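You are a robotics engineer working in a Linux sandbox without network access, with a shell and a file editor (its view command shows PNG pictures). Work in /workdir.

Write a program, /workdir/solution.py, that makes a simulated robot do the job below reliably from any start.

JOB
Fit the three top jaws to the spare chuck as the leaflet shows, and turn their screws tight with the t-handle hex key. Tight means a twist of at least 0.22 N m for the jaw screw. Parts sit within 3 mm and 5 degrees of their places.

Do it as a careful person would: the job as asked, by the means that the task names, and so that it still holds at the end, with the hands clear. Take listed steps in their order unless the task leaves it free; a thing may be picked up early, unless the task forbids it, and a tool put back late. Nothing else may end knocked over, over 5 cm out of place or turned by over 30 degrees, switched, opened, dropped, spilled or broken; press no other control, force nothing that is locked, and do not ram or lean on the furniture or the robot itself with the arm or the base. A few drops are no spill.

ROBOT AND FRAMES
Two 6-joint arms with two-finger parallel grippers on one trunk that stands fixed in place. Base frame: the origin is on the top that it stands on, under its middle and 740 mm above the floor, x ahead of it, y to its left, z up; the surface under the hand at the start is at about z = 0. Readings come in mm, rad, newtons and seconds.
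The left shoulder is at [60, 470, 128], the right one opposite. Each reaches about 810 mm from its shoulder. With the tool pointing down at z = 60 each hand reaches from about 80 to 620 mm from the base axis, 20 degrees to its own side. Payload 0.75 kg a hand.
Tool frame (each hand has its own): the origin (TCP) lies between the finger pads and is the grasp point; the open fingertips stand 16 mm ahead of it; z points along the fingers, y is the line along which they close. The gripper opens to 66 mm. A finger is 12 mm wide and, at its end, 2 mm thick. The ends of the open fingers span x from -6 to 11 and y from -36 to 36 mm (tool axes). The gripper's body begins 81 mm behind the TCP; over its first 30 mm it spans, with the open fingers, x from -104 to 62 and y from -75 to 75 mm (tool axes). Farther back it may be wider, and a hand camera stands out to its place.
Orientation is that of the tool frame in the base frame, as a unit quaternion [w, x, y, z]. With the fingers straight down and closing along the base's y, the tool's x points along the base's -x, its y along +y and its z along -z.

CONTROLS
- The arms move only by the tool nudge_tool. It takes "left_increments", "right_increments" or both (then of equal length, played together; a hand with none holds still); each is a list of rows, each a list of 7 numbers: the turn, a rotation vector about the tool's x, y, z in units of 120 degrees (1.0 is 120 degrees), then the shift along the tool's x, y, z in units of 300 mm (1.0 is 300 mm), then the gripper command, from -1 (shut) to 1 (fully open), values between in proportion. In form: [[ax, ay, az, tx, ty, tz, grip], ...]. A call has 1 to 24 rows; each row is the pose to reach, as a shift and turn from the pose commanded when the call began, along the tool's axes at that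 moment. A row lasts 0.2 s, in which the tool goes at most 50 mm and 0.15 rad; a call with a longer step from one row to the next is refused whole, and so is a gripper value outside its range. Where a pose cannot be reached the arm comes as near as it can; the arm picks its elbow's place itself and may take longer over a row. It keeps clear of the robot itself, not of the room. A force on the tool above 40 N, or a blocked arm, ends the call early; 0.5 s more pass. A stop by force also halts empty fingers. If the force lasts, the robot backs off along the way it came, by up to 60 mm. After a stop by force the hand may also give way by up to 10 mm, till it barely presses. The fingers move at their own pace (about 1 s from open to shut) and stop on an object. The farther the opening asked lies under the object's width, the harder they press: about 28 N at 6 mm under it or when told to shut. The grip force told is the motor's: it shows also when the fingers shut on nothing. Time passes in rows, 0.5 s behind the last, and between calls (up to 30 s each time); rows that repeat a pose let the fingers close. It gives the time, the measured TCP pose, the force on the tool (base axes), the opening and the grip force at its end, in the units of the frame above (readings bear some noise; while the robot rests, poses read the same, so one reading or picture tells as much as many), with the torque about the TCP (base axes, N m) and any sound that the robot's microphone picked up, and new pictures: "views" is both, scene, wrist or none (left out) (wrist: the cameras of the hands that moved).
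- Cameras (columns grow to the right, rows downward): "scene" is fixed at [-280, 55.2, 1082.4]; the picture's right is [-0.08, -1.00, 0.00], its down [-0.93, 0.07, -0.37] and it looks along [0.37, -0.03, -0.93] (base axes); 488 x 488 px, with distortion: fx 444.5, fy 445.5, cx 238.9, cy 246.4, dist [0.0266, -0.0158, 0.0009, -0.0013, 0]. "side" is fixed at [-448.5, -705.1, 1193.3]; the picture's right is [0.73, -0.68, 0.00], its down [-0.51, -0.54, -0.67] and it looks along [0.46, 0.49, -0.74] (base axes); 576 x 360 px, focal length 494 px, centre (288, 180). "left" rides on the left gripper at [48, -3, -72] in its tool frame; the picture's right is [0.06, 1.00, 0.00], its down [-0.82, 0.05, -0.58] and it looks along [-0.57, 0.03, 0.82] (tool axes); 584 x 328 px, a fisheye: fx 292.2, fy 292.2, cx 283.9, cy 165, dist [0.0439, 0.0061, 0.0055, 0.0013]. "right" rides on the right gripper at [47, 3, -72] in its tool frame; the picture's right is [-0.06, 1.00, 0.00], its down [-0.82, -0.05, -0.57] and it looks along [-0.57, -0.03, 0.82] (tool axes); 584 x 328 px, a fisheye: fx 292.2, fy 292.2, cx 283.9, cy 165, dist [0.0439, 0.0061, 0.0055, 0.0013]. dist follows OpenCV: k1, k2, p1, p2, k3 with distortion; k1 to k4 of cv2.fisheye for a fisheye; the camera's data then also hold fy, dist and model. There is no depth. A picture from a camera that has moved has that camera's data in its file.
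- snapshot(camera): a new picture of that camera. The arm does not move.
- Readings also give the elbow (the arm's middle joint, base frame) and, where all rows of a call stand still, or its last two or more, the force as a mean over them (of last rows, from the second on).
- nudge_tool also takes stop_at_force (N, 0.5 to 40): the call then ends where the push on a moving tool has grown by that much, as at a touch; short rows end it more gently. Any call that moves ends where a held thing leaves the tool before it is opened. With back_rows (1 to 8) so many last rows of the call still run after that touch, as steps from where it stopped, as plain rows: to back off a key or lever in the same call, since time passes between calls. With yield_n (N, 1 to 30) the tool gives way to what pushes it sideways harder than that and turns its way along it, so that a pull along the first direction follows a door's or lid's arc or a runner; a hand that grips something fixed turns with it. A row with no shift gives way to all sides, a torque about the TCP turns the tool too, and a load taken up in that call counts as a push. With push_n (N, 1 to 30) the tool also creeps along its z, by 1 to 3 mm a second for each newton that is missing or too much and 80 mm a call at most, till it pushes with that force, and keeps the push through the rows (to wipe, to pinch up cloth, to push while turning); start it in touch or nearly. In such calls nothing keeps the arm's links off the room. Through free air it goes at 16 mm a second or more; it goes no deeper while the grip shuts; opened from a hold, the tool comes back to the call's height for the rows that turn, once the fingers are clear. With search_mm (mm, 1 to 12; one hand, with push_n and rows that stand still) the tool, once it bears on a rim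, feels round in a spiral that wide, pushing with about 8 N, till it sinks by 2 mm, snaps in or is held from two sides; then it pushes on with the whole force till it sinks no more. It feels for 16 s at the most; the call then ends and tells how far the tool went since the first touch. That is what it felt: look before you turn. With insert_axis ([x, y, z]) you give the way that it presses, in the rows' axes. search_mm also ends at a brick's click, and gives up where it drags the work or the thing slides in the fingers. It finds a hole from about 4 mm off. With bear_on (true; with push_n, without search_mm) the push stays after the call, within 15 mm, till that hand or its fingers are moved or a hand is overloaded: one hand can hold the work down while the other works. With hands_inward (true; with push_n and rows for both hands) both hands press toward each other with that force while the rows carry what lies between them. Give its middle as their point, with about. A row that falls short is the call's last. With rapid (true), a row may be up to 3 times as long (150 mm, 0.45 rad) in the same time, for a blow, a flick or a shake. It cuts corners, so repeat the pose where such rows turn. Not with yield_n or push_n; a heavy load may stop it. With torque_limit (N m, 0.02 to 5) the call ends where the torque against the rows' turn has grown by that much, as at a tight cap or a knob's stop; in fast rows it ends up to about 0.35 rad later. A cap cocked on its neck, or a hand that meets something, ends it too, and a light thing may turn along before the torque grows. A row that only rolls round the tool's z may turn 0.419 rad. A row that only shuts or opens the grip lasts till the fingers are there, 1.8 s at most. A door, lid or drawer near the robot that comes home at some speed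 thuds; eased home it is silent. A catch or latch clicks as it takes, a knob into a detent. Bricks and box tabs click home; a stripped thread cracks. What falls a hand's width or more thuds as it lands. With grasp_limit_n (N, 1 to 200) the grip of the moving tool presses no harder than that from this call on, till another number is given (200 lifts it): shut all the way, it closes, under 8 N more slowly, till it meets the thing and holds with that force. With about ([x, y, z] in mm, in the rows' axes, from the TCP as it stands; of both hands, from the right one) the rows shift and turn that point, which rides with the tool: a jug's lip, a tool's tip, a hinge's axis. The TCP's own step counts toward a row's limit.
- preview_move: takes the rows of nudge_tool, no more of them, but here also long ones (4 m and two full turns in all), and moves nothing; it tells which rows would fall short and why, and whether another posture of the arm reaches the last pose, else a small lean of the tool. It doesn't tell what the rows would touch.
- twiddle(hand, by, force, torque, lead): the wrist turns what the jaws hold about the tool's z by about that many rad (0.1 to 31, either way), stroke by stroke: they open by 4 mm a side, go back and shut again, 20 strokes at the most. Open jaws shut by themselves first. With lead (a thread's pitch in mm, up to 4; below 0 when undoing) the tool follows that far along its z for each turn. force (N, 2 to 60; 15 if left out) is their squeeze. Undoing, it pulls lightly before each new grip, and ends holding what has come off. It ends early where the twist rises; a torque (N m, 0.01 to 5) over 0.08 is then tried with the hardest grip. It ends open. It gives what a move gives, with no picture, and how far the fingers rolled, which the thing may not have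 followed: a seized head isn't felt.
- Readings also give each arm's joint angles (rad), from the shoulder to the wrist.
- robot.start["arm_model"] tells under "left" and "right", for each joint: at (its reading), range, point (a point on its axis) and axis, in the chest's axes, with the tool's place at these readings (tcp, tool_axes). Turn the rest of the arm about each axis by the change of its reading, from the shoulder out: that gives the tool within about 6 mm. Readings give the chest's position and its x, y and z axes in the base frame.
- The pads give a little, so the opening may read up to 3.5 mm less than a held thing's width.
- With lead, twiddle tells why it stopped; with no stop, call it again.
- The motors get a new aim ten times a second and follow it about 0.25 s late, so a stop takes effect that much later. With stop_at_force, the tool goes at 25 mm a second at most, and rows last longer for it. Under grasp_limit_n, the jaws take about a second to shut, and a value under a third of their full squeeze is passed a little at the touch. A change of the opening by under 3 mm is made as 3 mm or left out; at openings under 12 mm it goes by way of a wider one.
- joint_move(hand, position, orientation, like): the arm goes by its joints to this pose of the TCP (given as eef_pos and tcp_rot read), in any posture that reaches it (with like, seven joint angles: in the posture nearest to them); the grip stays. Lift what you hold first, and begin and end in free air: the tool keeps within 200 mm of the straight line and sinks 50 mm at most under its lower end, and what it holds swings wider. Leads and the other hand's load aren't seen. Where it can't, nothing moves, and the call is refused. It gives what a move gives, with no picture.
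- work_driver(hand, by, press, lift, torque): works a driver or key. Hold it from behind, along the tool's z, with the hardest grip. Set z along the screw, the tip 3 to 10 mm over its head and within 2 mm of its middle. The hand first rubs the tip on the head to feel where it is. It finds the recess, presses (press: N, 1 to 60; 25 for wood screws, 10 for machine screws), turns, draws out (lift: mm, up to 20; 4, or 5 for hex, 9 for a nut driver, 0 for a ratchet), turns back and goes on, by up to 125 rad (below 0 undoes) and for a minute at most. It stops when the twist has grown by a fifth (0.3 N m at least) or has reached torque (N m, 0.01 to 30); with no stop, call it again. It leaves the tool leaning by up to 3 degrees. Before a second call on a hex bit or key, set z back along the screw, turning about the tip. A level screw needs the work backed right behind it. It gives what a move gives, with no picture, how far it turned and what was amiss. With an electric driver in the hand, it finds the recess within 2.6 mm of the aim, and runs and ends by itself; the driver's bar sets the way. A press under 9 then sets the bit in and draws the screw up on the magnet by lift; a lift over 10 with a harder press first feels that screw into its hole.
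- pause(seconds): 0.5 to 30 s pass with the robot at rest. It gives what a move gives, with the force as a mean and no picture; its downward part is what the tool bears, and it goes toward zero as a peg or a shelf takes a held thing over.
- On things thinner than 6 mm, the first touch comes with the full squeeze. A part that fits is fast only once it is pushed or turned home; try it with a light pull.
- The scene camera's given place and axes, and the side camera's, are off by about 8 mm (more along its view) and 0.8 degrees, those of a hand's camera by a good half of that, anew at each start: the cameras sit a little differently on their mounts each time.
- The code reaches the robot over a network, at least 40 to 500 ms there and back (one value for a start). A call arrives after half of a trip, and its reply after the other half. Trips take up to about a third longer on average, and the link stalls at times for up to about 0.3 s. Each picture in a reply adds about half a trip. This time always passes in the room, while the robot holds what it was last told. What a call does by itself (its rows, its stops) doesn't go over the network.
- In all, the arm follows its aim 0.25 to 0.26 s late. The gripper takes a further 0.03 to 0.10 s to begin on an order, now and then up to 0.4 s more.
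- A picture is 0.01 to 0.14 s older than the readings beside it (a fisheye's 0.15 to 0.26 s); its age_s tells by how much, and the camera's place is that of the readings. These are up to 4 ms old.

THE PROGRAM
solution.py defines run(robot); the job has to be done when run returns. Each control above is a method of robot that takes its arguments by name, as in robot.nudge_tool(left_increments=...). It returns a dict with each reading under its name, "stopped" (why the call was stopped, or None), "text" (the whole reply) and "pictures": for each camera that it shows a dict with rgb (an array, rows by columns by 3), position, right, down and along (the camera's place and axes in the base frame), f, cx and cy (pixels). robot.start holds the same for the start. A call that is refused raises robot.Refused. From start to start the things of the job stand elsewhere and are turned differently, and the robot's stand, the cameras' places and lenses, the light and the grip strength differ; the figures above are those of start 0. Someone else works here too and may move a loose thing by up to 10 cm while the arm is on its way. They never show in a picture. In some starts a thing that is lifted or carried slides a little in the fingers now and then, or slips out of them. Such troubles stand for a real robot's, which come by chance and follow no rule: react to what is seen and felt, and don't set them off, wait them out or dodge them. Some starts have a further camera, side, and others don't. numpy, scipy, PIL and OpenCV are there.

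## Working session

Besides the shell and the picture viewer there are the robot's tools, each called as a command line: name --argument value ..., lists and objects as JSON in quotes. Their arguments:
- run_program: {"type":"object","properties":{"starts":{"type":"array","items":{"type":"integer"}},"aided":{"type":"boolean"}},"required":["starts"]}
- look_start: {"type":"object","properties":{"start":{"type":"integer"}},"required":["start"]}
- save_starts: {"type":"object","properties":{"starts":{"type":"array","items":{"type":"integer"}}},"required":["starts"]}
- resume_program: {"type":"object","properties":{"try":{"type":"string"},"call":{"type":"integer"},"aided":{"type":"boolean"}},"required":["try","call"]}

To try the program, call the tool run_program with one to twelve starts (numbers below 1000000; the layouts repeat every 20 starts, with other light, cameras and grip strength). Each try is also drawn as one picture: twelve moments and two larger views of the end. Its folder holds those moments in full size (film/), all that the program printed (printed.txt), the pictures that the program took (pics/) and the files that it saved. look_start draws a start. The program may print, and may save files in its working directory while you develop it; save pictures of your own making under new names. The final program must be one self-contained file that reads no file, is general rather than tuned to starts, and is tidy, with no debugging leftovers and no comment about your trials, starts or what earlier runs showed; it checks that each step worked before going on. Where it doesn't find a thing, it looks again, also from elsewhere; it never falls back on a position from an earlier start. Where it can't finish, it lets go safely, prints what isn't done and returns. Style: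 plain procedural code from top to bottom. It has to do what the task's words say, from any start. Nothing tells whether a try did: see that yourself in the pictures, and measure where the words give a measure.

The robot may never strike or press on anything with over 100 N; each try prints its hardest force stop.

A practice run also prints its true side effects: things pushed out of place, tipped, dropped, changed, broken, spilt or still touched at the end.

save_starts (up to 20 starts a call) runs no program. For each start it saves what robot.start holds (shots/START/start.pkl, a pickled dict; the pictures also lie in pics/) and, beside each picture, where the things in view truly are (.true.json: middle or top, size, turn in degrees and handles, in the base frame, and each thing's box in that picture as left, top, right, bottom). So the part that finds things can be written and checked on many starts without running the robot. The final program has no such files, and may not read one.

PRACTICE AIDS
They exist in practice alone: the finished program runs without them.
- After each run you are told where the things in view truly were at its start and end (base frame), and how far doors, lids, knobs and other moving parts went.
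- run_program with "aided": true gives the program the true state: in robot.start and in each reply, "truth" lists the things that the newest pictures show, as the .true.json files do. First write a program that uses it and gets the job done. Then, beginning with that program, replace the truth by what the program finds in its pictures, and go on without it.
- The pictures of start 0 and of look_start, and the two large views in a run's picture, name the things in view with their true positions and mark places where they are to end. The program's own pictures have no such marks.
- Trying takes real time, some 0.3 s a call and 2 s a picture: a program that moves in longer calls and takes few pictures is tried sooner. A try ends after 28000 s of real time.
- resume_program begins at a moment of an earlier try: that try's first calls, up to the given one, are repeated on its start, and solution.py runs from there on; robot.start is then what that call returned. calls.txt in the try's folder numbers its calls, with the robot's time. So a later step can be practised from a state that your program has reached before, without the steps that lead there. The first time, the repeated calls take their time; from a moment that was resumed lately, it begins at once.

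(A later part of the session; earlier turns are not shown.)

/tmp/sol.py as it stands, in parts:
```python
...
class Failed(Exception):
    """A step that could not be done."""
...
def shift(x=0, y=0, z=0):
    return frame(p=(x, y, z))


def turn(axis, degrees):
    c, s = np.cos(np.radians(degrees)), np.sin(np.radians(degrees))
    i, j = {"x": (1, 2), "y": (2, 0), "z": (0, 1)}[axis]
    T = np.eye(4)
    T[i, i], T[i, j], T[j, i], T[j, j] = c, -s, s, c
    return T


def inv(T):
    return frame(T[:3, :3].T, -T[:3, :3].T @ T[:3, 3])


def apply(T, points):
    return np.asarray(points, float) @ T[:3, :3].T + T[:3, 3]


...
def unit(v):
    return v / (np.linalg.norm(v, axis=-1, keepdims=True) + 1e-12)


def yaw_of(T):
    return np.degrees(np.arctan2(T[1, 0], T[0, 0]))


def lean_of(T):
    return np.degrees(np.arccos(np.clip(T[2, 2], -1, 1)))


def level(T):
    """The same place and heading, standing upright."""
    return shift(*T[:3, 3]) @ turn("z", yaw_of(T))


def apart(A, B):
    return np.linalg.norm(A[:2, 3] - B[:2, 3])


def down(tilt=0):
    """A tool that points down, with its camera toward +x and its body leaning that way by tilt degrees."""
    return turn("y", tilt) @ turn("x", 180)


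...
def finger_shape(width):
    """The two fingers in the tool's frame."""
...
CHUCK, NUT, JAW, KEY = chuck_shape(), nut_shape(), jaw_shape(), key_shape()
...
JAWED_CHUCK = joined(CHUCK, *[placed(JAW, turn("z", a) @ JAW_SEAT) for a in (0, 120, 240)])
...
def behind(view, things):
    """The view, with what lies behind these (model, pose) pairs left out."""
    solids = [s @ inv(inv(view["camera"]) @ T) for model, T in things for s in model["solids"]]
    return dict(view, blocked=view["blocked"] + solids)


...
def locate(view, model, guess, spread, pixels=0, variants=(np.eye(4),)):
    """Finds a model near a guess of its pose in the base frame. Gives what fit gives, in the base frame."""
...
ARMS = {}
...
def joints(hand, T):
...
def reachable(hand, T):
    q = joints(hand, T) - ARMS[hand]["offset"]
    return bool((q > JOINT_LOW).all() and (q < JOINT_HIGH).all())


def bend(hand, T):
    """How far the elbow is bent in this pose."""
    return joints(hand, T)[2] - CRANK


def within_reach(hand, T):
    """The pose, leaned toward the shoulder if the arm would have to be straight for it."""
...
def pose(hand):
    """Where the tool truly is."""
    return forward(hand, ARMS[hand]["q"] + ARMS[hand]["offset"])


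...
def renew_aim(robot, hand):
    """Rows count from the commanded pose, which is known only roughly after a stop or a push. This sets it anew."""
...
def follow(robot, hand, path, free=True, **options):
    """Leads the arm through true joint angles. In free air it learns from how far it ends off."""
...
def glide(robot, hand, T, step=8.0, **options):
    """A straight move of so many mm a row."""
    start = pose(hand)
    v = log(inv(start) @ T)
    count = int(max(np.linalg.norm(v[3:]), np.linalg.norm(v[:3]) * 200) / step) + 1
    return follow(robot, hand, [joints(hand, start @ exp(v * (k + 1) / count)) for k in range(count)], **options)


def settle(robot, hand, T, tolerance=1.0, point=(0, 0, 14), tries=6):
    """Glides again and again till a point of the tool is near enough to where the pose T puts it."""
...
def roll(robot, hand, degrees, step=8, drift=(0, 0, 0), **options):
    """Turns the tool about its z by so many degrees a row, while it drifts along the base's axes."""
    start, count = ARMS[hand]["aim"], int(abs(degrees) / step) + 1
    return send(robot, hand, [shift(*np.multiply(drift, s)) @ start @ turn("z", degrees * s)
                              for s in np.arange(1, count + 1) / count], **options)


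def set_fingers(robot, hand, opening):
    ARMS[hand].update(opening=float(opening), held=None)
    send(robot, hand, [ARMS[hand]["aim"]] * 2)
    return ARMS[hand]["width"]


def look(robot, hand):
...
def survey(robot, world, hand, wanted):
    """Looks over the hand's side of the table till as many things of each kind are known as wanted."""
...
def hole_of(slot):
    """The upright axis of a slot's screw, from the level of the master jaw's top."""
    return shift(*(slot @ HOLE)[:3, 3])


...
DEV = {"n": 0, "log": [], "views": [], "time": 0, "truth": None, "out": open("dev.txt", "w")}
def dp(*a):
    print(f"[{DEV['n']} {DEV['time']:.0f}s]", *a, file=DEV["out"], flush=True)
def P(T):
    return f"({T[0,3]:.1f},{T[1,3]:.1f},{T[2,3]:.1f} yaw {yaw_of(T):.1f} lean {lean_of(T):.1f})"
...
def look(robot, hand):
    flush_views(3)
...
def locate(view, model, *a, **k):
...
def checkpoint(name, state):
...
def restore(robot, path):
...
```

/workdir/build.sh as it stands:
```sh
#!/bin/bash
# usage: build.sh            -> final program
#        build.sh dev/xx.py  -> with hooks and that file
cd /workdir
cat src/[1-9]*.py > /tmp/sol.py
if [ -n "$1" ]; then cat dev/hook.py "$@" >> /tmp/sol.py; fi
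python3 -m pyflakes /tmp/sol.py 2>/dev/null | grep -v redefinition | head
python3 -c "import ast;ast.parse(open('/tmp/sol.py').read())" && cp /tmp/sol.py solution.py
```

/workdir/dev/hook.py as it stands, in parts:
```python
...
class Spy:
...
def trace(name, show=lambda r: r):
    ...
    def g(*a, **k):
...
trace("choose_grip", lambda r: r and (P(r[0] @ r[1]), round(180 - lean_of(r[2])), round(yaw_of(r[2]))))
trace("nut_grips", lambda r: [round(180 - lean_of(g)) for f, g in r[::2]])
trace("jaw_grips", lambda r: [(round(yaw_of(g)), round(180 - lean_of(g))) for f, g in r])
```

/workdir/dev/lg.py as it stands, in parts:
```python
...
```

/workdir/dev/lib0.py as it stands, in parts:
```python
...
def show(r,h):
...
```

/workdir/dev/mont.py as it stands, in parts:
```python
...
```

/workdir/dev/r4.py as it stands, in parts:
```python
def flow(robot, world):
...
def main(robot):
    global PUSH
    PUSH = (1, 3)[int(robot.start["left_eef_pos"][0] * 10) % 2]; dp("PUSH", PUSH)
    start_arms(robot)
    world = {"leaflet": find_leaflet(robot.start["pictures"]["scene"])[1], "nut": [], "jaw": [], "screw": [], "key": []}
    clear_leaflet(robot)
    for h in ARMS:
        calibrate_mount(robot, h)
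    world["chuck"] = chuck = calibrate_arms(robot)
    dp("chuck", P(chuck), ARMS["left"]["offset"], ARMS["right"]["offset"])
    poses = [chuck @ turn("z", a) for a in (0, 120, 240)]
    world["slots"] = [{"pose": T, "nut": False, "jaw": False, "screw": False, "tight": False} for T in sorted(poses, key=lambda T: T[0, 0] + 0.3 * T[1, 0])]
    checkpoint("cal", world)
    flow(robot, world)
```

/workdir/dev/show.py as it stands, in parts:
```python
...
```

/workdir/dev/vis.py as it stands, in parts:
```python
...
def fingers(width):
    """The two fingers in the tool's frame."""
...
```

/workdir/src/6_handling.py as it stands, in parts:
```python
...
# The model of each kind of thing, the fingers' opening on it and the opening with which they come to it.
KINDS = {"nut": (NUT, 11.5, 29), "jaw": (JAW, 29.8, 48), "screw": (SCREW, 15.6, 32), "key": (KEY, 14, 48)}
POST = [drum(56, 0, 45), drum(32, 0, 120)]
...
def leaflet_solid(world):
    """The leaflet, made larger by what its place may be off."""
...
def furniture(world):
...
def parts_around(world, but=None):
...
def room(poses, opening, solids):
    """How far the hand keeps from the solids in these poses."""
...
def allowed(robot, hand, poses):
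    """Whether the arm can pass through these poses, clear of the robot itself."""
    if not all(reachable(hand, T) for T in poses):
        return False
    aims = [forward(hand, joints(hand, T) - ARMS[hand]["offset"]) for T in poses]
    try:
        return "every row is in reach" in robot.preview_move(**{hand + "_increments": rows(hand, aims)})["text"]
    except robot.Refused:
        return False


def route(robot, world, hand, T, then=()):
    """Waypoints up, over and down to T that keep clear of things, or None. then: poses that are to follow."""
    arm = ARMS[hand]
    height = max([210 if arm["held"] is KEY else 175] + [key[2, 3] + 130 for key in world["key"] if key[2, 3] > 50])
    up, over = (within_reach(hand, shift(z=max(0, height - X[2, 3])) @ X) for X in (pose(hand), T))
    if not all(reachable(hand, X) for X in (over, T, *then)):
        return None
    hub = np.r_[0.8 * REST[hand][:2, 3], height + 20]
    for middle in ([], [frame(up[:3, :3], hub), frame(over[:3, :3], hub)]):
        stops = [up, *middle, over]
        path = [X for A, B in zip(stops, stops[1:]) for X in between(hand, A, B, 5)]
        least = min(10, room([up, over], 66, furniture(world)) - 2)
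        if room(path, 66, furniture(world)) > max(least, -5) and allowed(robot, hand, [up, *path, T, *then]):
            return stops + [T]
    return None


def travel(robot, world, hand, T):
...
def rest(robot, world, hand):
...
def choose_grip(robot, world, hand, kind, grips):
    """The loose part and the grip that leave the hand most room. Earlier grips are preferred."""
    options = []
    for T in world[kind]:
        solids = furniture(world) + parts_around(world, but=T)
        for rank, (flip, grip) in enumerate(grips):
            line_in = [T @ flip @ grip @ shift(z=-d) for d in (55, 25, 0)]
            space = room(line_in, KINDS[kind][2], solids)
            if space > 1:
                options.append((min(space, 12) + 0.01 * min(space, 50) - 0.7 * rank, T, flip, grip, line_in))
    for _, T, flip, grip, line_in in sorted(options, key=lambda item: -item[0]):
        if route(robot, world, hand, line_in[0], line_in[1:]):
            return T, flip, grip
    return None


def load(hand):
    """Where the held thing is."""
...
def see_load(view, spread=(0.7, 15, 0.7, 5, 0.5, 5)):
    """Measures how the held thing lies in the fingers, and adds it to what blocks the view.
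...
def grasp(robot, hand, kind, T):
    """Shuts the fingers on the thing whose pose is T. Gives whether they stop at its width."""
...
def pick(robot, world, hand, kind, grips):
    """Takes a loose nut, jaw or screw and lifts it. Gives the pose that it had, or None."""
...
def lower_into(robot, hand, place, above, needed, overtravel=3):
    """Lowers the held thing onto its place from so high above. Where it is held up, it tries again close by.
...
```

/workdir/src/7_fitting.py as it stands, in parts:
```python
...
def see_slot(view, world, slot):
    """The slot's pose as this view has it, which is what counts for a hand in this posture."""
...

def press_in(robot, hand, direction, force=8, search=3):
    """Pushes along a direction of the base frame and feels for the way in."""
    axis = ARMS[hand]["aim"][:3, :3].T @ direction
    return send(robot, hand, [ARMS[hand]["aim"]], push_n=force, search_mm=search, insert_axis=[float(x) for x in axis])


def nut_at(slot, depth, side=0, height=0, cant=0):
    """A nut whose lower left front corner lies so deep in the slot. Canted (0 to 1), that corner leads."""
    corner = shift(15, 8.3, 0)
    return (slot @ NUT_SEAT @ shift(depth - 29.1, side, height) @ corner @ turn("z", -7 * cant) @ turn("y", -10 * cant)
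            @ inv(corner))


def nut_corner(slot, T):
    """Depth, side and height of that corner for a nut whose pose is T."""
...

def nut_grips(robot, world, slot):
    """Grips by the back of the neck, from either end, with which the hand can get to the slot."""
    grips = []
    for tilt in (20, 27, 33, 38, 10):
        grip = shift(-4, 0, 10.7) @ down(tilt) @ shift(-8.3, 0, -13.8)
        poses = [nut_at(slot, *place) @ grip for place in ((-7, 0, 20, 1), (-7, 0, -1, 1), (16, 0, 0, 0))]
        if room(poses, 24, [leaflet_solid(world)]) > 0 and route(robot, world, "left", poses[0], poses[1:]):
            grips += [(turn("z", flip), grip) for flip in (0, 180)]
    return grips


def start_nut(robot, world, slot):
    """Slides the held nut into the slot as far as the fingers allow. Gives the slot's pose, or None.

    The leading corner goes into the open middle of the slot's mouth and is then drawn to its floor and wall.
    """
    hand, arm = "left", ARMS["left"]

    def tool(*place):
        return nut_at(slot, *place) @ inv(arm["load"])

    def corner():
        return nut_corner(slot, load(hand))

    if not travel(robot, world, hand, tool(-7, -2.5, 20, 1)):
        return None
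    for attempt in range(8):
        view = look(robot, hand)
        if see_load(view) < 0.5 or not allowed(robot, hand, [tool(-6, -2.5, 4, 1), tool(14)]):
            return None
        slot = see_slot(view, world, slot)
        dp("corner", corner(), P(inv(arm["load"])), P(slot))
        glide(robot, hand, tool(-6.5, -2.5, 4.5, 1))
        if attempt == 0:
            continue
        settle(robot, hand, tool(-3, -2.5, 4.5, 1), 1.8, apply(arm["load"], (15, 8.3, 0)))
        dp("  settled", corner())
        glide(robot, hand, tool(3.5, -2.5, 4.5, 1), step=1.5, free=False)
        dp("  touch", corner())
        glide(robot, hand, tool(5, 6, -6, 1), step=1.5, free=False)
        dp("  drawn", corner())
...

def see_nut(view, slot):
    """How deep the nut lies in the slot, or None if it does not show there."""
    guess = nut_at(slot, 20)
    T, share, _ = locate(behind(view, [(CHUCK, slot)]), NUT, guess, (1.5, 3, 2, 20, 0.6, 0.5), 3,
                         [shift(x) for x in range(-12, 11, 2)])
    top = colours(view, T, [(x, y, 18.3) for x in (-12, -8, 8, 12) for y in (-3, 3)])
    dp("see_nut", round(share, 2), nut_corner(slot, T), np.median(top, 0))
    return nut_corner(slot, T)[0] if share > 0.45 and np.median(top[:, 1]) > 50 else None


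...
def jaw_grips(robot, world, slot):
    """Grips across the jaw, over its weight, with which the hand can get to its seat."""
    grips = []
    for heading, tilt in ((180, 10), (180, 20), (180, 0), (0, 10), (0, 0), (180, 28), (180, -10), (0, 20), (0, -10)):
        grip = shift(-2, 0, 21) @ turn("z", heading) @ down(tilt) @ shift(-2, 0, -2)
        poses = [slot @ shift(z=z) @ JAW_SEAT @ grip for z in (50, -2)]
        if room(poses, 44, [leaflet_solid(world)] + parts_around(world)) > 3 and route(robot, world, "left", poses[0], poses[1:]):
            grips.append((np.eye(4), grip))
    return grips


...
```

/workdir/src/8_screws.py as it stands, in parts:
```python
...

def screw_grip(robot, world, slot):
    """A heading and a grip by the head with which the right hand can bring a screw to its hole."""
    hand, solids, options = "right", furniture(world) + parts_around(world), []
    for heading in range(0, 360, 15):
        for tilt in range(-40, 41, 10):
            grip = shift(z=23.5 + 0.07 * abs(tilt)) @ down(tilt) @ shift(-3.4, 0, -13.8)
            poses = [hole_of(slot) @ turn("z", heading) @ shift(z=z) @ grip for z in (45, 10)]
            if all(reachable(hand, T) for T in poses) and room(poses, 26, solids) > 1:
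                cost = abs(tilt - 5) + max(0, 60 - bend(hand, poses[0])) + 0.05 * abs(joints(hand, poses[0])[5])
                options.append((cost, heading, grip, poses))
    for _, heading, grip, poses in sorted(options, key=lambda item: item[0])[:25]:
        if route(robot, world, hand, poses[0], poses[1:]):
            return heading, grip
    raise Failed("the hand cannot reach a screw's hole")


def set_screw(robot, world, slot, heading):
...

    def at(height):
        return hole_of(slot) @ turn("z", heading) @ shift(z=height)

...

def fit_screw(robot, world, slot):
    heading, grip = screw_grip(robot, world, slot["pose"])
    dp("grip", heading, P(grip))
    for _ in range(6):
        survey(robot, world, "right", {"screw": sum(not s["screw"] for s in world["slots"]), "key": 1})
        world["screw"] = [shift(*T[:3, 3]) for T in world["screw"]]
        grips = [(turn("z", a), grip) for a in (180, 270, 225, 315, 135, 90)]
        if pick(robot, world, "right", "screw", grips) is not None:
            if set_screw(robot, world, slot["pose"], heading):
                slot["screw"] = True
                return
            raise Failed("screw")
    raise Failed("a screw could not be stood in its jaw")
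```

```bash
cd /workdir && cp -r src src_025 && cat > src/9_key.py <<'EOF'


# ------------------------------------------------------------------ the key
# It is held deep, with the fingertips on its shaft and its handle wedged between the fingers. The handle then
# fills the picture of the hand's own camera, so the free hand watches the tip.

KEY_GRIP = shift(z=53) @ down()
OTHER = {"left": "right", "right": "left"}
STROKE_START, STROKE = -160, 307


def take_key(robot, world, hand):
    """Takes the standing key from above and draws it out. Gives the pose that it had."""
    key, arm = world["key"][0], ARMS[hand]
    flip = min((turn("z", 0), turn("z", 180)), key=lambda F: abs(joints(hand, key @ F @ KEY_GRIP)[5]))
    for _ in range(3):
        arm["opening"] = KINDS["key"][2]
        if not travel(robot, world, hand, within_reach(hand, level(key) @ flip @ shift(22, 0, 79) @ KEY_GRIP)):
            break
        for x, z in ((18, 62), (0, 24)):
            T, share, _ = locate(look(robot, hand), KEY, key, (2, 2, 8, 1.2, 1.2, 1.5), 25,
                                 [turn("z", a) for a in (-8, -4, 0, 4, 8)])
            dp("key", round(share, 2), P(T))
            if share < 0.5:
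                break
            key = T
            glide(robot, hand, within_reach(hand, key @ flip @ shift(x, 0, z) @ KEY_GRIP), step=6)
        else:
            glide(robot, hand, key @ flip @ KEY_GRIP, step=4)
            settle(robot, hand, key @ flip @ KEY_GRIP, 0.8)
            if grasp(robot, hand, "key", key):
                dp("key held", arm["width"], P(inv(arm["load"])))
                world["key"] = []
                lifted = key @ shift(z=48 if key[2, 3] < 50 else 18)
                glide(robot, hand, within_reach(hand, lifted @ inv(arm["load"])), step=3)
                return key
            dp("key not held", arm["width"])
            set_fingers(robot, hand, KINDS["key"][2])
    raise Failed(f"the {hand} hand could not take the key")


def key_at(hand, slot, height, wrist):
    """The tool's pose with the key's tip so high over a screw's axis and the last joint at this angle."""
    arm, tip = ARMS[hand], hole_of(slot) @ shift(z=height)
    heading = 0
    for _ in range(2):
        heading += joints(hand, tip @ turn("z", heading) @ inv(arm["load"]))[5] - wrist
    return tip @ turn("z", heading) @ inv(arm["load"])


def key_room(hand, slot):
    """How well the hand reaches a screw with the key: the bend left in its elbow."""
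    return bend(hand, hole_of(slot["pose"]) @ shift(z=38) @ KEY_GRIP)


def bring_key(robot, world, hand, slot):
    """Takes the key over a screw and the free hand beside it. Gives an arc of poses from which that hand can watch."""
    watcher = OTHER[hand]
    rest(robot, world, watcher)
    if not travel(robot, world, hand, within_reach(hand, key_at(hand, slot, 42, STROKE_START + 180))):
        raise Failed("the key could not be brought to a screw")
    ARMS[watcher]["opening"] = 66
    for first, last in ((60, 120), (45, 105), (75, 135), (70, 110), (35, 85), (90, 140), (60, 90)):
        arc = [hole_of(slot) @ turn("z", heading) @ shift(215, 0, 165) @ down(42) @ shift(-47, 0, 72)
               for heading in np.linspace(first, last, 11) * (1 if watcher == "left" else -1)]
        if room(arc, 66, furniture(world)) > 5 and route(robot, world, watcher, arc[0], arc[2::2]):
            travel(robot, world, watcher, arc[0])
            dp("arc", first, last)
            return arc
    raise Failed("the free hand cannot get a view of the key")


def see_tip(robot, hand, slot):
    """Two directions across the free hand's line of sight, and how far along each the key's tip lies from where it
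    is taken to be, as seen from the screw. None if it does not show."""
    view = behind(look(robot, OTHER[hand]), [(finger_shape(ARMS[hand]["width"]), pose(hand))])
    seen, share, _ = locate(behind(view, [(KEY, load(hand))]), JAWED_CHUCK, slot, (1, 1, 2, 6, 6, 4), 20)
    if share > 0.5:
        guess = hole_of(seen) @ inv(hole_of(slot)) @ load(hand)
        T, share, _ = locate(behind(view, [(JAWED_CHUCK, seen)]), KEY, guess, (2, 2, 2, 5, 5, 5), 20)
    dp("   tip", round(share, 2), P(seen))
    if share > 0.5:
        across = np.linalg.svd([T[:3, 3] - view["camera"][:3, 3]])[2][1:]
        dp("      miss", across.T @ across @ (T[:3, 3] - guess[:3, 3]))
        return across, across @ (T[:3, 3] - guess[:3, 3])
    return None


def sight_key(robot, hand, slot, arc):
    """Turns the key back to the start of a stroke, and sees it on the way from both ends of the arc.

    Corrects its place in the hand. Gives the slot's pose as it counts for that hand, or None.
    """
    arm, watcher = ARMS[hand], OTHER[hand]
    terms, misses = [0.2 * np.eye(6)], [np.zeros(6)]
    for wrist, path in ((STROKE_START + 180, []), (STROKE_START, []), (STROKE_START, arc)):
        roll(robot, hand, wrist - arm["q"][5])
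        if path:
            follow(robot, watcher, [joints(watcher, T) for T in path])
            arc.reverse()
        found = see_tip(robot, hand, slot)
        if found is None:
            return None
        terms.append(found[0] @ np.hstack([pose(hand)[:3, :3], -np.eye(3)]))
        misses.append(found[1])
    x = np.linalg.lstsq(np.vstack(terms), np.concatenate(misses), rcond=None)[0]
    arm["load"] = shift(*x[:3]) @ arm["load"]
    dp("sighted", x, "rest", (np.vstack(terms) @ x - np.concatenate(misses))[6:], "load", arm["load"][:3, 3])
    return shift(*x[3:]) @ slot


def tip_over(hand, slot):
    return (inv(hole_of(slot)) @ load(hand))[:3, 3]


def twist(reply, hand):
    return reply[hand + "_wrist_torque"][2]


def stroke(robot, hand, slot):
    """Turns the key through one stroke under a light push, over the screw's axis. Gives whether the twist rose."""
    for step in (5, 7, 7, 7):
        off = apply(inv(hole_of(slot)), pose(hand)[:3, 3])
        reply = roll(robot, hand, STROKE / 4, step, (*-0.5 * off[:2], 0), torque_limit=0.2, push_n=2)
        tip = tip_over(hand, slot)
        dp("   ", off[:2], tip, reply[hand + "_contact_force"], twist(reply, hand), ARMS[hand]["width"], round(180 - lean_of(pose(hand)), 1))
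        if tip[2] < 15 or np.hypot(*tip[:2]) > 6:
            return False
        if reply["stopped"] or twist(reply, hand) > 0.2:
            return True
    return False


def pull_tight(robot, hand):
    """Turns on in small steps to about twice the twist that is asked, then lets off. Gives the twist that it reached."""
    twists = []
    while len(twists) < 14 and sum(t > 0.46 for t in twists) < 2 and ARMS[hand]["q"][5] < 172:
        twists.append(twist(roll(robot, hand, 2), hand))
    dp("twists", twists, ARMS[hand]["width"])
    for _ in range(12):
        if twist(roll(robot, hand, -1.5), hand) < 0.05:
            break
    return min(sorted(twists)[-2:], default=0)


def in_socket(robot, hand, slot):
    found = see_tip(robot, hand, slot)
    if found is None:
        return False
    tip = tip_over(hand, slot) + found[0].T @ found[1]
    dp("socket", tip)
    return np.hypot(*tip[:2]) < 4.5 and 18 < tip[2] < 27.5


def draw_key(robot, hand, slot):
    if not ARMS[hand]["sure"]:
        renew_aim(robot, hand)
    glide(robot, hand, shift(z=39 - tip_over(hand, slot)[2]) @ pose(hand), step=3)


def tighten(robot, world, hand, slot):
    """Runs a screw down with the held key and turns it tight. The key stays in its head. Gives the slot's pose."""
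    arm, seen = ARMS[hand], slot["pose"]
    arc = bring_key(robot, world, hand, seen)
    for count in range(14):
        found = sight_key(robot, hand, seen, arc)
        if found is None:
            glide(robot, hand, within_reach(hand, key_at(hand, seen, 44 + count % 3 * 4, STROKE_START)))
            continue
        seen = found
        top = 28 if slot["tight"] else max(28, 31.7 - count)
        settle(robot, hand, key_at(hand, seen, top + 3, STROKE_START), 0.8, arm["load"][:3, 3], 4)
        dp("over", P(inv(hole_of(seen)) @ load(hand)))
        glide(robot, hand, key_at(hand, seen, top - 4, STROKE_START), step=2, free=False)
        dp("down", P(inv(hole_of(seen)) @ load(hand)))
        if stroke(robot, hand, seen) and pull_tight(robot, hand) > 0.33 and in_socket(robot, hand, seen):
            slot["tight"] = True
            return seen
        draw_key(robot, hand, seen)
    raise Failed("a screw did not get tight")


def leave_key(robot, world, hand):
    """Lets go of the key where it stands and takes the hand away."""
    world["key"] = [level(load(hand))]
    set_fingers(robot, hand, 30)
    set_fingers(robot, hand, 56)
    glide(robot, hand, within_reach(hand, shift(z=78) @ pose(hand)), step=5)
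    rest(robot, world, hand)


def put_key_back(robot, world, home):
    hand, arm = "right", ARMS["right"]
    nearest = min(world["slots"], key=lambda slot: apart(hole_of(slot["pose"]), pose(hand)))["pose"]
    arc = bring_key(robot, world, hand, nearest)
    for _ in range(2):
        nearest = sight_key(robot, hand, nearest, arc)
    rest(robot, world, "left")
    for place in (level(home), level(home) @ turn("z", 180)):
        if travel(robot, world, hand, place @ shift(z=50) @ inv(arm["load"])):
            if lower_into(robot, hand, place @ shift(z=25), 17, 5, 0):
                glide(robot, hand, place @ shift(z=1) @ inv(arm["load"]), step=3, free=False)
                dp("home", P(inv(place) @ load(hand)))
                leave_key(robot, world, hand)
                return
    raise Failed("the key could not be put back")


def tighten_all(robot, world):
    """The right hand fetches the key and tightens what it reaches. For the rest it stands the key in a screw's head."""
    near = [slot for slot in world["slots"] if key_room("right", slot) > 40]
    far = [slot for slot in world["slots"] if key_room("right", slot) <= 40]
    both = max(world["slots"], key=lambda slot: min(key_room("left", slot), key_room("right", slot)))
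    dp("rooms", [(round(key_room("left", s)), round(key_room("right", s))) for s in world["slots"]])
    home = take_key(robot, world, "right")
    turns = [("right", near)]
    if far:
        turns = [(hand, [slot for slot in slots if slot is not both] + [both]) for hand, slots in (("right", near), ("left", far))]
    for hand, slots in turns:
        if not ARMS[hand]["held"]:
            take_key(robot, world, hand)
        for slot in slots:
            seen = tighten(robot, world, hand, slot)
            checkpoint(f"tight{DEV['n']}", (world, home, seen))
            if far and slot is both:
                rest(robot, world, OTHER[hand])
                leave_key(robot, world, hand)
            else:
                draw_key(robot, hand, seen)
    if far:
        take_key(robot, world, "right")
    put_key_back(robot, world, home)
EOF
sed -i 's/"key": (KEY, 14, 48)/"key": (KEY, 10, 48)/' src/6_handling.py
grep -n "checkpoint screw2" runs/025_start[135]/dev.txt
cat > dev/r7.py <<'EOF'
def main(robot):
    world = restore(robot, "/workdir/runs/025_start3/ck_screw2.pkl")
    flow(robot, world)
EOF
./build.sh dev/r4.py dev/r7.py
```

```text
runs/025_start1/dev.txt:113:[511 704s] checkpoint screw2
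runs/025_start3/dev.txt:115:[583 692s] checkpoint screw2
runs/025_start5/dev.txt:111:[514 839s] checkpoint screw2
```

resume_program --try "025_start3" --call 583

```text
start 3: the program ran to its end; ended at 886 s after 125 calls; force stops 0; side effects: jaw key is still touched; picture: runs/027_start3/film.png
truly, at the start (base frame, mm): t-nut middle [160.0, 207.0, 9.0], turned 13.0 degrees; top jaw middle [229.0, 132.0, 20.0], turned -8.0 degrees; t-nut middle [0.0, 224.0, 9.0], turned -16.0 degrees; top jaw middle [142.0, 150.0, 20.0], turned 10.0 degrees; t-nut middle [36.0, 330.0, 9.0], turned 13.0 degrees; top jaw middle [106.0, 296.0, 20.0], turned -4.0 degrees; jaw screw middle [50.0, -195.0, 21.0], turned -90.0 degrees; jaw screw middle [50.0, -240.0, 21.0], turned -90.0 degrees; jaw screw middle [50.0, -285.0, 21.0], turned -90.0 degrees; t-handle hex key middle [180.0, -250.0, 57.0], turned -90.0 degrees
truly, at the end (base frame, mm): t-nut middle [195.0, -60.0, 72.0], turned 118.0 degrees; top jaw middle [187.0, 47.0, 98.0], turned 60.0 degrees; t-nut middle [91.0, 0.0, 72.0], turned -180.0 degrees; top jaw middle [187.0, -47.0, 98.0], turned -60.0 degrees; t-nut middle [195.0, 60.0, 72.0], turned 60.0 degrees; top jaw middle [107.0, 0.0, 98.0], turned -180.0 degrees; jaw screw middle [91.0, 0.0, 95.0], turned 0.0 degrees; jaw screw middle [195.0, 60.0, 95.0], turned 2.0 degrees; jaw screw middle [194.0, -60.0, 91.0], turned 25.0 degrees; t-handle hex key middle [194.0, -60.0, 168.0], turned 79.0 degrees; leaflet middle [404.0, 18.0, 133.0], turned -83.0 degrees
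y", line 1504, in tighten_all
    seen = tighten(robot, world, hand, slot)
  File "solution.py", line 1445, in tighten
    arc = bring_key(robot, world, hand, seen)
  File "solution.py", line 1342, in bring_key
    raise Failed("the key could not be brought to a screw")
<run_path>.Failed: the key could not be brought to a screw

calls 708 time 886 cpu 3
```

```bash
cd /workdir && cat runs/027_start3/dev.txt | cut -c1-170 | head -100; python3 dev/show.py 027_start3 v/a.png 3 1.1 600-640; python3 dev/lg.py 027_start3 right 704 708
```

```text
[583 0s] rooms [(58, 58), (20, 71), (71, 20)]
[589 700s] key 0.92 (180.3,-250.3,8.0 yaw 90.3 lean 0.9)
[592 702s] key 0.92 (180.4,-250.4,8.1 yaw 90.4 lean 0.8)
[596 710s] key held 9.1 (0.4,-0.4,53.0 yaw 180.0 lean 179.9)
[605 725s] arc 60 120
[608 727s]    tip 0.83 (158.5,-0.3,79.4 yaw -59.3 lean 0.4)
[608 727s]       miss [ 1.2  0.6 -1.9]
[611 734s]    tip 0.84 (158.4,-0.2,79.4 yaw -59.3 lean 0.4)
[611 734s]       miss [-0.6  1.1 -1.1]
[615 739s]    tip 0.8 (157.4,0.9,77.6 yaw -59.5 lean 0.3)
[615 739s]       miss [-2.9 -1.4 -0.5]
[615 739s] sighted [-1.8 -0.5  1.1  0.6  1.   1.1] rest [ 0.   0.  -0.5  0.8  0.6 -0.7] load [-1.3 -0.1 54.1]
[618 742s] over (0.5,0.1,34.9 yaw -128.1 lean 0.1)
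[619 743s] down (-0.2,0.8,29.6 yaw -128.1 lean 0.4)
[620 747s]     [0.9 1.6] [ 0.7  0.8 28.9] [0.3, -2.1, 4.0] 0.02 9.0 0.1
[621 750s]     [1.9 0.2] [ 0.9  0.4 28.9] [-1.0, -3.9, 1.2] 0.04 9.1 0.5
[622 753s]     [ 0.8 -0.6] [ 0.5  0.1 28.6] [0.4, -0.6, -0.5] 0.02 9.0 0.5
[623 755s]     [-0.4  0.4] [-0.1 -0.7 24.3] [1.0, 1.2, 3.8] 0.05 9.0 0.2
[628 763s]    tip 0.84 (157.6,1.2,77.5 yaw -59.3 lean 0.4)
[628 763s]       miss [ 0.1 -1.2  1.7]
[631 769s]    tip 0.85 (157.4,1.3,77.7 yaw -59.3 lean 0.3)
[631 769s]       miss [ 0.5 -0.4  1. ]
[635 774s]    tip 0.79 (158.2,0.0,79.5 yaw -59.3 lean 0.3)
[635 774s]       miss [ 0.2 -0.1  0. ]
[635 774s] sighted [ 0.8 -0.9 -0.3 -0.7  1.3 -0.4] rest [ 0.  -0.1  0.3 -0.4 -0.3  0.5] load [-0.6 -1.1 53.8]
[639 778s] over (-0.5,0.9,33.7 yaw -127.9 lean 0.2)
[640 780s] down (0.6,0.5,27.1 yaw -128.1 lean 0.1)
[641 784s]     [1.7 0.4] [ 2.3  0.4 24.3] [1.8, 1.1, 1.6] 0.03 9.0 0.3
[642 787s]     [ 2.1 -0.6] [ 2.7 -1.1 24.2] [0.4, 1.7, 1.2] -0.02 9.0 0.3
[643 789s]     [ 1.2 -1.4] [ 1.2 -1.7 23.6] [0.8, 0.4, 2.3] 0.02 9.0 0.4
[644 792s]     [ 0.3 -0.8] [ 0.1 -1.5 23.1] [1.0, -0.3, 2.9] 0.02 9.0 0.5
[649 800s]    tip 0.83 (158.8,0.1,79.9 yaw -59.2 lean 0.4)
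[649 800s]       miss [-1.6  1.3 -0.7]
[652 806s]    tip 0.86 (158.5,-0.3,79.5 yaw -59.2 lean 0.4)
[652 806s]       miss [-0.4  0.5 -0.3]
[656 811s]    tip 0.85 (157.9,1.2,77.6 yaw -59.5 lean 0.3)
[656 811s]       miss [0.5 0.  0.4]
[656 811s] sighted [-0.6  0.9 -0.2  0.3 -1.9 -0.2] rest [-0.1  0.1 -0.3  0.3  0.2 -0.4] load [-1.1 -0.2 53.5]
[660 815s] over (0.1,-0.6,31.3 yaw -127.9 lean 0.4)
[661 817s] down (0.6,0.6,28.1 yaw -127.9 lean 0.1)
[662 820s]     [1.4 1.4] [ 0.1  1.3 26.9] [0.0, 3.2, 0.9] 0.02 9.0 0.7
[663 823s]     [0.7 0.1] [ 1.4  1.5 24.1] [1.4, 3.7, 1.8] 0.03 9.0 0.8
[664 826s]     [ 0.5 -0.2] [ 1.1  0.4 22.4] [1.4, 4.2, 7.2] 0.04 9.0 1.0
[665 829s]     [-0.5 -0.3] [ 0.2 -0.6 22.1] [0.8, 1.7, 1.4] 0.01 8.9 1.0
[670 836s]    tip 0.82 (157.1,1.1,77.7 yaw -59.5 lean 0.7)
[670 836s]       miss [-0.4 -1.1  1.2]
[673 843s]    tip 0.8 (157.0,1.1,77.8 yaw -59.5 lean 0.7)
[673 843s]       miss [ 0.8 -0.1  0.8]
[677 848s]    tip 0.85 (158.5,-0.4,79.7 yaw -59.4 lean 0.5)
[677 848s]       miss [ 0.7  0.3 -1. ]
[677 848s] sighted [ 1.3 -0.7 -0.  -0.7  1.2 -0. ] rest [ 0.  -0.1  0.5 -0.7 -0.5  0.8] load [ 0.1 -0.9 53.5]
[680 851s] over (-0.0,-0.1,31.8 yaw -127.7 lean 0.0)
[681 853s] down (0.4,0.4,26.7 yaw -128.0 lean 0.2)
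[682 857s]     [ 1.2 -0.1] [ 1.9 -0.6 22. ] [-1.0, -2.0, -1.9] 0.04 8.9 0.2
[683 860s]     [ 1.4 -1.1] [ 2.1 -1.8 21.7] [-0.1, -1.2, 7.4] 0.03 8.9 0.3
[684 863s]     [ 1.3 -1.2] [ 0.2 -1.6 21.5] [-0.5, -3.8, -0.7] 0.02 8.9 0.2
[685 865s]     [ 0.4 -0.5] [-0.2 -0.3 21.4] [0.5, -2.0, 1.2] 0.21 8.9 0.3
[699 876s] twists [0.23, 0.27, 0.25, 0.28, 0.3, 0.35, 0.38, 0.32, 0.39, 0.46, 0.45, 0.44, 0.52, 0.54] 9.0
[703 879s]    tip 0.78 (158.4,0.0,79.6 yaw -59.3 lean 0.4)
[703 879s]       miss [ 0.1 -0.4  0.4]
[703 879s] socket [ 0.1 -0.3 21.8]
[703 879s] checkpoint tight703
[708 886s] Traceback (most recent call last):
  File "solution.py", line 1568, in run
    main(Spy(robot))
    ~~~~^^^^^^^^^^^^
  File "solution.py", line 1608, in main
    flow(robot, world)
    ~~~~^^^^^^^^^^^^^^
  File "solution.py", line 1590, in flow
    tighten_all(robot, world)
    ~~~~~~~~~~~^^^^^^^^^^^^^^
  File "solution.py", line 1504, in tighten_all
    seen = tighten(robot, world, hand, slot)
  File "solution.py", line 1445, in tighten
    arc = bring_key(robot, world, hand, seen)
  File "solution.py", line 1342, in bring_key
    raise Failed("the key could not be brought to a screw")
<run_path>.Failed: the key could not be brought to a screw

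704 joint 0 {'hand': 'right', 'position': [197.82545339507402, -63.73887468129346, 164.23164399391217], 'orientation': [0.0028093522373444486, 0.7740874981812543, 0.6330627662453825, -0.003490944462035575]} 879.7 [197.7, -64.6, 153.3] F [1.4, 1.5, 1.7] w 9.0 32.7
705 nudge 7  881.7 [197.4, -65.7, 167.7] F [-0.1, -0.4, -4.1] w 8.9 33.2
706 preview_move every row is in reach
707 nudge 0  884.9 [197.3, -65.2, 169.6] F [0.6, 0.6, -3.2] w 8.9 33.2
708 nudge 0  885.8 [197.3, -65.1, 170.1] F [0.7, 0.1, -2.1] w 8.9 32.3
```

View /workdir/v/a.png

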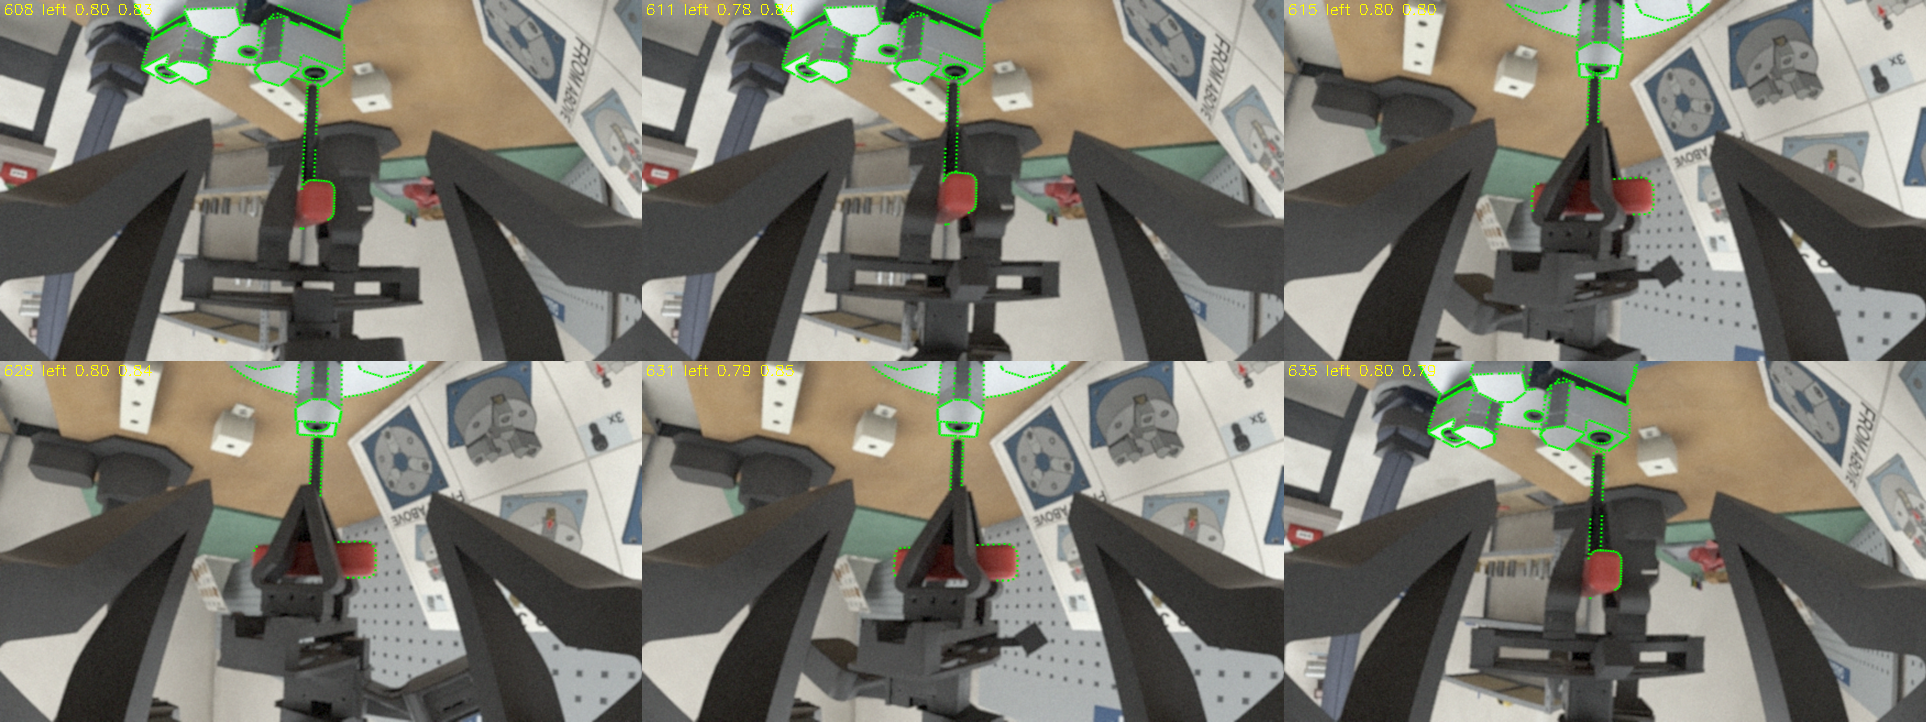

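```bash
cd /workdir && python3 - <<'EOF'
import re
p='src/9_key.py'; s=open(p).read()
s=s.replace('''        across = np.linalg.svd([T[:3, 3] - view["camera"][:3, 3]])[2][1:]
''','''        sight = T[:3, 3] - view["camera"][:3, 3]
        sideways = np.cross(sight, [0, 0, 1])
        across = unit(np.array([sideways, np.cross(sideways, sight)]))
''')
s=s.replace('''    for wrist, path in ((STROKE_START + 180, []), (STROKE_START, []), (STROKE_START, arc)):
        roll(robot, hand, wrist - arm["q"][5])
        if path:
            follow(robot, watcher, [joints(watcher, T) for T in path])
            arc.reverse()
''','''    for degrees in (180, 90, 0, None):
        if degrees is None:
            follow(robot, watcher, [joints(watcher, T) for T in arc])
            arc.reverse()
        else:
            roll(robot, hand, STROKE_START + degrees - arm["q"][5])
''')
s=s.replace('''        terms.append(found[0] @ np.hstack([pose(hand)[:3, :3], -np.eye(3)]))
        misses.append(found[1])
''','''        terms.append(trust @ found[0] @ np.hstack([pose(hand)[:3, :3], -np.eye(3)]))
        misses.append(trust @ found[1])
''')
s=s.replace('''    terms, misses = [0.2 * np.eye(6)], [np.zeros(6)]
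''','''    terms, misses, trust = [0.15 * np.eye(6)], [np.zeros(6)], np.diag([1, 0.35])
''')
open(p,'w').write(s)

p='src/6_handling.py'; s=open(p).read()
s=s.replace('''    if not all(reachable(hand, T) for T in poses):
        return False
    aims =''','''    aims =''')
s=s.replace('''        if room(path, 66, furniture(world)) > max(least, -5) and allowed(robot, hand, [up, *path, T, *then]):
''','''        if (all(reachable(hand, X) for X in middle) and room(path, 66, furniture(world)) > max(least, -5)
                and allowed(robot, hand, [up, *path, T, *then])):
''')
open(p,'w').write(s)

p='src/7_fitting.py'; s=open(p).read()
a=s.index('def press_in'); b=s.index('def nut_at')
s=s[:a]+s[b:]
a=s.index('def nut_grips'); b=s.index('def see_nut')
s=s[:a]+'''def nut_grips(robot, world, slot):
    """Grips by the back of the neck, from either end, with which the hand can get to the slot.

    Those that leave little room to the robot's post cost more.
    """
    grips = []
    for cost, tilt, x in ((0, 33, -4), (0.5, 38, -4), (1, 27, -4), (2, 43, -3), (3, 40, -1), (4, 20, -4), (7, 10, -4)):
        grip = shift(x, 0, 10.7) @ down(tilt) @ shift(-8.3, 0, -13.8)
        for extra, depth in ((0, -12), (5, -6)):
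            poses = [nut_at(slot, *place) @ grip for place in ((25, 0, 32, 1), (depth, 0, 20, 1), (depth, 0, -2, 1), (16,))]
            if room(poses, 24, [leaflet_solid(world)]) > 0 and route(robot, world, "left", poses[0], poses[1:]):
                grips += [(cost + extra, turn("z", flip), grip) for flip in (0, 180)]
                break
    return grips


def start_nut(robot, world, slot):
    """Slides the held nut into the slot as far as the fingers allow. Gives the slot's pose, or None.

    The leading corner goes into the open middle of the slot's mouth and is then drawn to its floor and wall.
    """
    hand, arm = "left", ARMS["left"]

    def tool(*place):
        return nut_at(slot, *place) @ inv(arm["load"])

    def corner():
        return nut_corner(slot, load(hand))

    def see():
        view = look(robot, hand)
        return see_slot(view, world, slot) if see_load(view) > 0.5 else None

    if not travel(robot, world, hand, tool(25, 0, 32, 1)):
        return None
    for attempt in range(8):
        slot = see()
        if slot is None:
            return None
        dp("corner", corner(), P(inv(arm["load"])), P(slot))
        if attempt == 0:
            glide(robot, hand, tool(-5.5, -2.5, 22, 1))
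        glide(robot, hand, tool(-5.5, -2.5, 4.5, 1), step=5)
        if attempt == 0:
            continue
        settle(robot, hand, tool(-3, -2.5, 4.5, 1), 1.8, apply(arm["load"], (15, 8.3, 0)))
        dp("  settled", corner())
        glide(robot, hand, tool(3.5, -2.5, 4.5, 1), step=1.5, free=False)
        dp("  touch", corner())
        glide(robot, hand, tool(5, 6, -6, 1), step=1.5, free=False)
        dp("  drawn", corner())
        if np.abs(corner()[1:]).max() < 2.3:
            glide(robot, hand, tool(9, 3, -3, 0.6), step=1.5, free=False)
            dp("  in", corner())
            glide(robot, hand, tool(17, 0, 0, 0), step=1.5, free=False)
            dp("  home", corner())
            if corner()[0] > 8.5 and np.abs(corner()[1:]).max() < 2.5:
                return slot
        glide(robot, hand, shift(*slot[:3, 0] * (corner()[0] + 5.5)) @ pose(hand), step=2)
    return None


'''+s[b:]
s=s.replace('''    for heading, tilt in ((180, 10), (180, 20), (180, 0), (0, 10), (0, 0), (180, 28), (180, -10), (0, 20), (0, -10)):
''','''    ways = (180, 10), (180, 20), (180, 0), (0, 10), (0, 0), (180, 28), (180, -10), (0, 20), (0, -10)
    for rank, (heading, tilt) in enumerate(ways):
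''').replace("grips.append((np.eye(4), grip))","grips.append((0.7 * rank, np.eye(4), grip))")
open(p,'w').write(s)

p='src/6_handling.py'; s=open(p).read()
s=s.replace('''    """The loose part and the grip that leave the hand most room. Earlier grips are preferred."""''','''    """The loose part and the grip that leave the hand most room for their cost.

    grips: (cost, a turn that leaves the part looking the same, the tool's pose on the part so turned).
    """''')
s=s.replace("for rank, (flip, grip) in enumerate(grips):","for cost, flip, grip in grips:").replace("- 0.7 * rank, T, flip","- cost, T, flip")
open(p,'w').write(s)

p='src/8_screws.py'; s=open(p).read()
a=s.index('def screw_grip'); b=s.index('    def at(height)')
s=s[:a]+'''def screw_heading(robot, world, slot, grip):
    """The heading of a screw with which the right hand, in this grip, best gets it to its hole. Or None."""
    hand, solids, options = "right", furniture(world) + parts_around(world), []
    for heading in range(0, 360, 15):
        poses = [hole_of(slot) @ turn("z", heading) @ shift(z=z) @ grip for z in (45, 10)]
        if all(reachable(hand, T) for T in poses) and room(poses, 26, solids) > 1:
            options.append((max(0, 60 - bend(hand, poses[0])) + 0.05 * abs(joints(hand, poses[0])[5]), heading, poses))
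    for cost, heading, poses in sorted(options, key=lambda item: item[0])[:5]:
        if route(robot, world, hand, poses[0], poses[1:]):
            return heading, cost
    return None


def screw_grips(robot, world, slot):
    """Grips by the head, from all sides, with which the hand can bring a screw to its hole."""
    grips = []
    for tilt in range(-40, 41, 10):
        grip = shift(z=23.5 + 0.07 * abs(tilt)) @ down(tilt) @ shift(-3.4, 0, -13.8)
        found = screw_heading(robot, world, slot, grip)
        if found:
            grips += [(0.2 * (abs(tilt - 5) + found[1]) + 0.01 * abs(a - 210), turn("z", a), grip) for a in range(30, 390, 30)]
    return grips


def set_screw(robot, world, slot):
    """Stands the held screw in the jaw's hole. Gives whether it is seen there."""
    hand, arm = "right", ARMS["right"]
    heading, _ = screw_heading(robot, world, slot, inv(arm["load"])) or (None, None)
    dp("heading", heading)
    if heading is None:
        return False

'''+s[b:]
a=s.index('def fit_screw')
s=s[:a]+'''def fit_screw(robot, world, slot):
    grips = screw_grips(robot, world, slot["pose"])
    for _ in range(6):
        survey(robot, world, "right", {"screw": sum(not s["screw"] for s in world["slots"]), "key": 1})
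        world["screw"] = [shift(*T[:3, 3]) for T in world["screw"]]
        if pick(robot, world, "right", "screw", grips) is not None:
            if set_screw(robot, world, slot["pose"]):
                slot["screw"] = True
                return
            raise Failed("screw")
    raise Failed("a screw could not be stood in its jaw")
'''
open(p,'w').write(s)

p='dev/r4.py'; s=open(p).read()
s=s.replace('''trace("nut_grips", lambda r: [round(180 - lean_of(g)) for f, g in r[::2]])
trace("jaw_grips", lambda r: [(round(yaw_of(g)), round(180 - lean_of(g))) for f, g in r])''','''trace("nut_grips", lambda r: [(c, round(180 - lean_of(g))) for c, f, g in r[::2]])
trace("jaw_grips", lambda r: [(round(yaw_of(g)), round(180 - lean_of(g))) for c, f, g in r])
trace("screw_grips", lambda r: [(round(c), round(np.degrees(np.arcsin(-g[0, 2])))) for c, f, g in r[6::12]])''')
s=s.replace('''    global PUSH
    PUSH = (1, 3)[int(robot.start["left_eef_pos"][0] * 10) % 2]; dp("PUSH", PUSH)
''','')
open(p,'w').write(s)
p='dev/hook.py'; s=open(p).read()
s=re.sub(r'trace\("press_in".*\n','',s)
open(p,'w').write(s)
EOF
cat > dev/r7.py <<'EOF'
def main(robot):
    world = restore(robot, "/workdir/runs/025_start3/ck_screw2.pkl")
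    flow(robot, world)
EOF
./build.sh dev/r4.py dev/r7.py
```

```text
(no output)
```

resume_program --try "025_start3" --call 583

```text
start 3: the program ran to its end; ended at 1470 s after 519 calls; force stops 0; side effects: none; picture: runs/028_start3/film.png
truly, at the start (base frame, mm): t-nut middle [160.0, 207.0, 9.0], turned 13.0 degrees; top jaw middle [229.0, 132.0, 20.0], turned -8.0 degrees; t-nut middle [0.0, 224.0, 9.0], turned -16.0 degrees; top jaw middle [142.0, 150.0, 20.0], turned 10.0 degrees; t-nut middle [36.0, 330.0, 9.0], turned 13.0 degrees; top jaw middle [106.0, 296.0, 20.0], turned -4.0 degrees; jaw screw middle [50.0, -195.0, 21.0], turned -90.0 degrees; jaw screw middle [50.0, -240.0, 21.0], turned -90.0 degrees; jaw screw middle [50.0, -285.0, 21.0], turned -90.0 degrees; t-handle hex key middle [180.0, -250.0, 57.0], turned -90.0 degrees
truly, at the end (base frame, mm): t-nut middle [195.0, -60.0, 72.0], turned 119.0 degrees; top jaw middle [187.0, 47.0, 98.0], turned 59.0 degrees; top jaw middle [187.0, -46.0, 98.0], turned -60.0 degrees; t-nut middle [195.0, 61.0, 72.0], turned 58.0 degrees; top jaw middle [106.0, 0.0, 98.0], turned 180.0 degrees; jaw screw middle [90.0, 0.0, 91.0], turned 36.0 degrees; jaw screw middle [195.0, 61.0, 91.0], turned 25.0 degrees; jaw screw middle [195.0, -59.0, 91.0], turned 28.0 degrees; t-handle hex key middle [180.0, -251.0, 57.0], turned -90.0 degrees; leaflet middle [404.0, 18.0, 133.0], turned -83.0 degrees
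ALL DONE
calls 1102 time 1470 cpu 16
```

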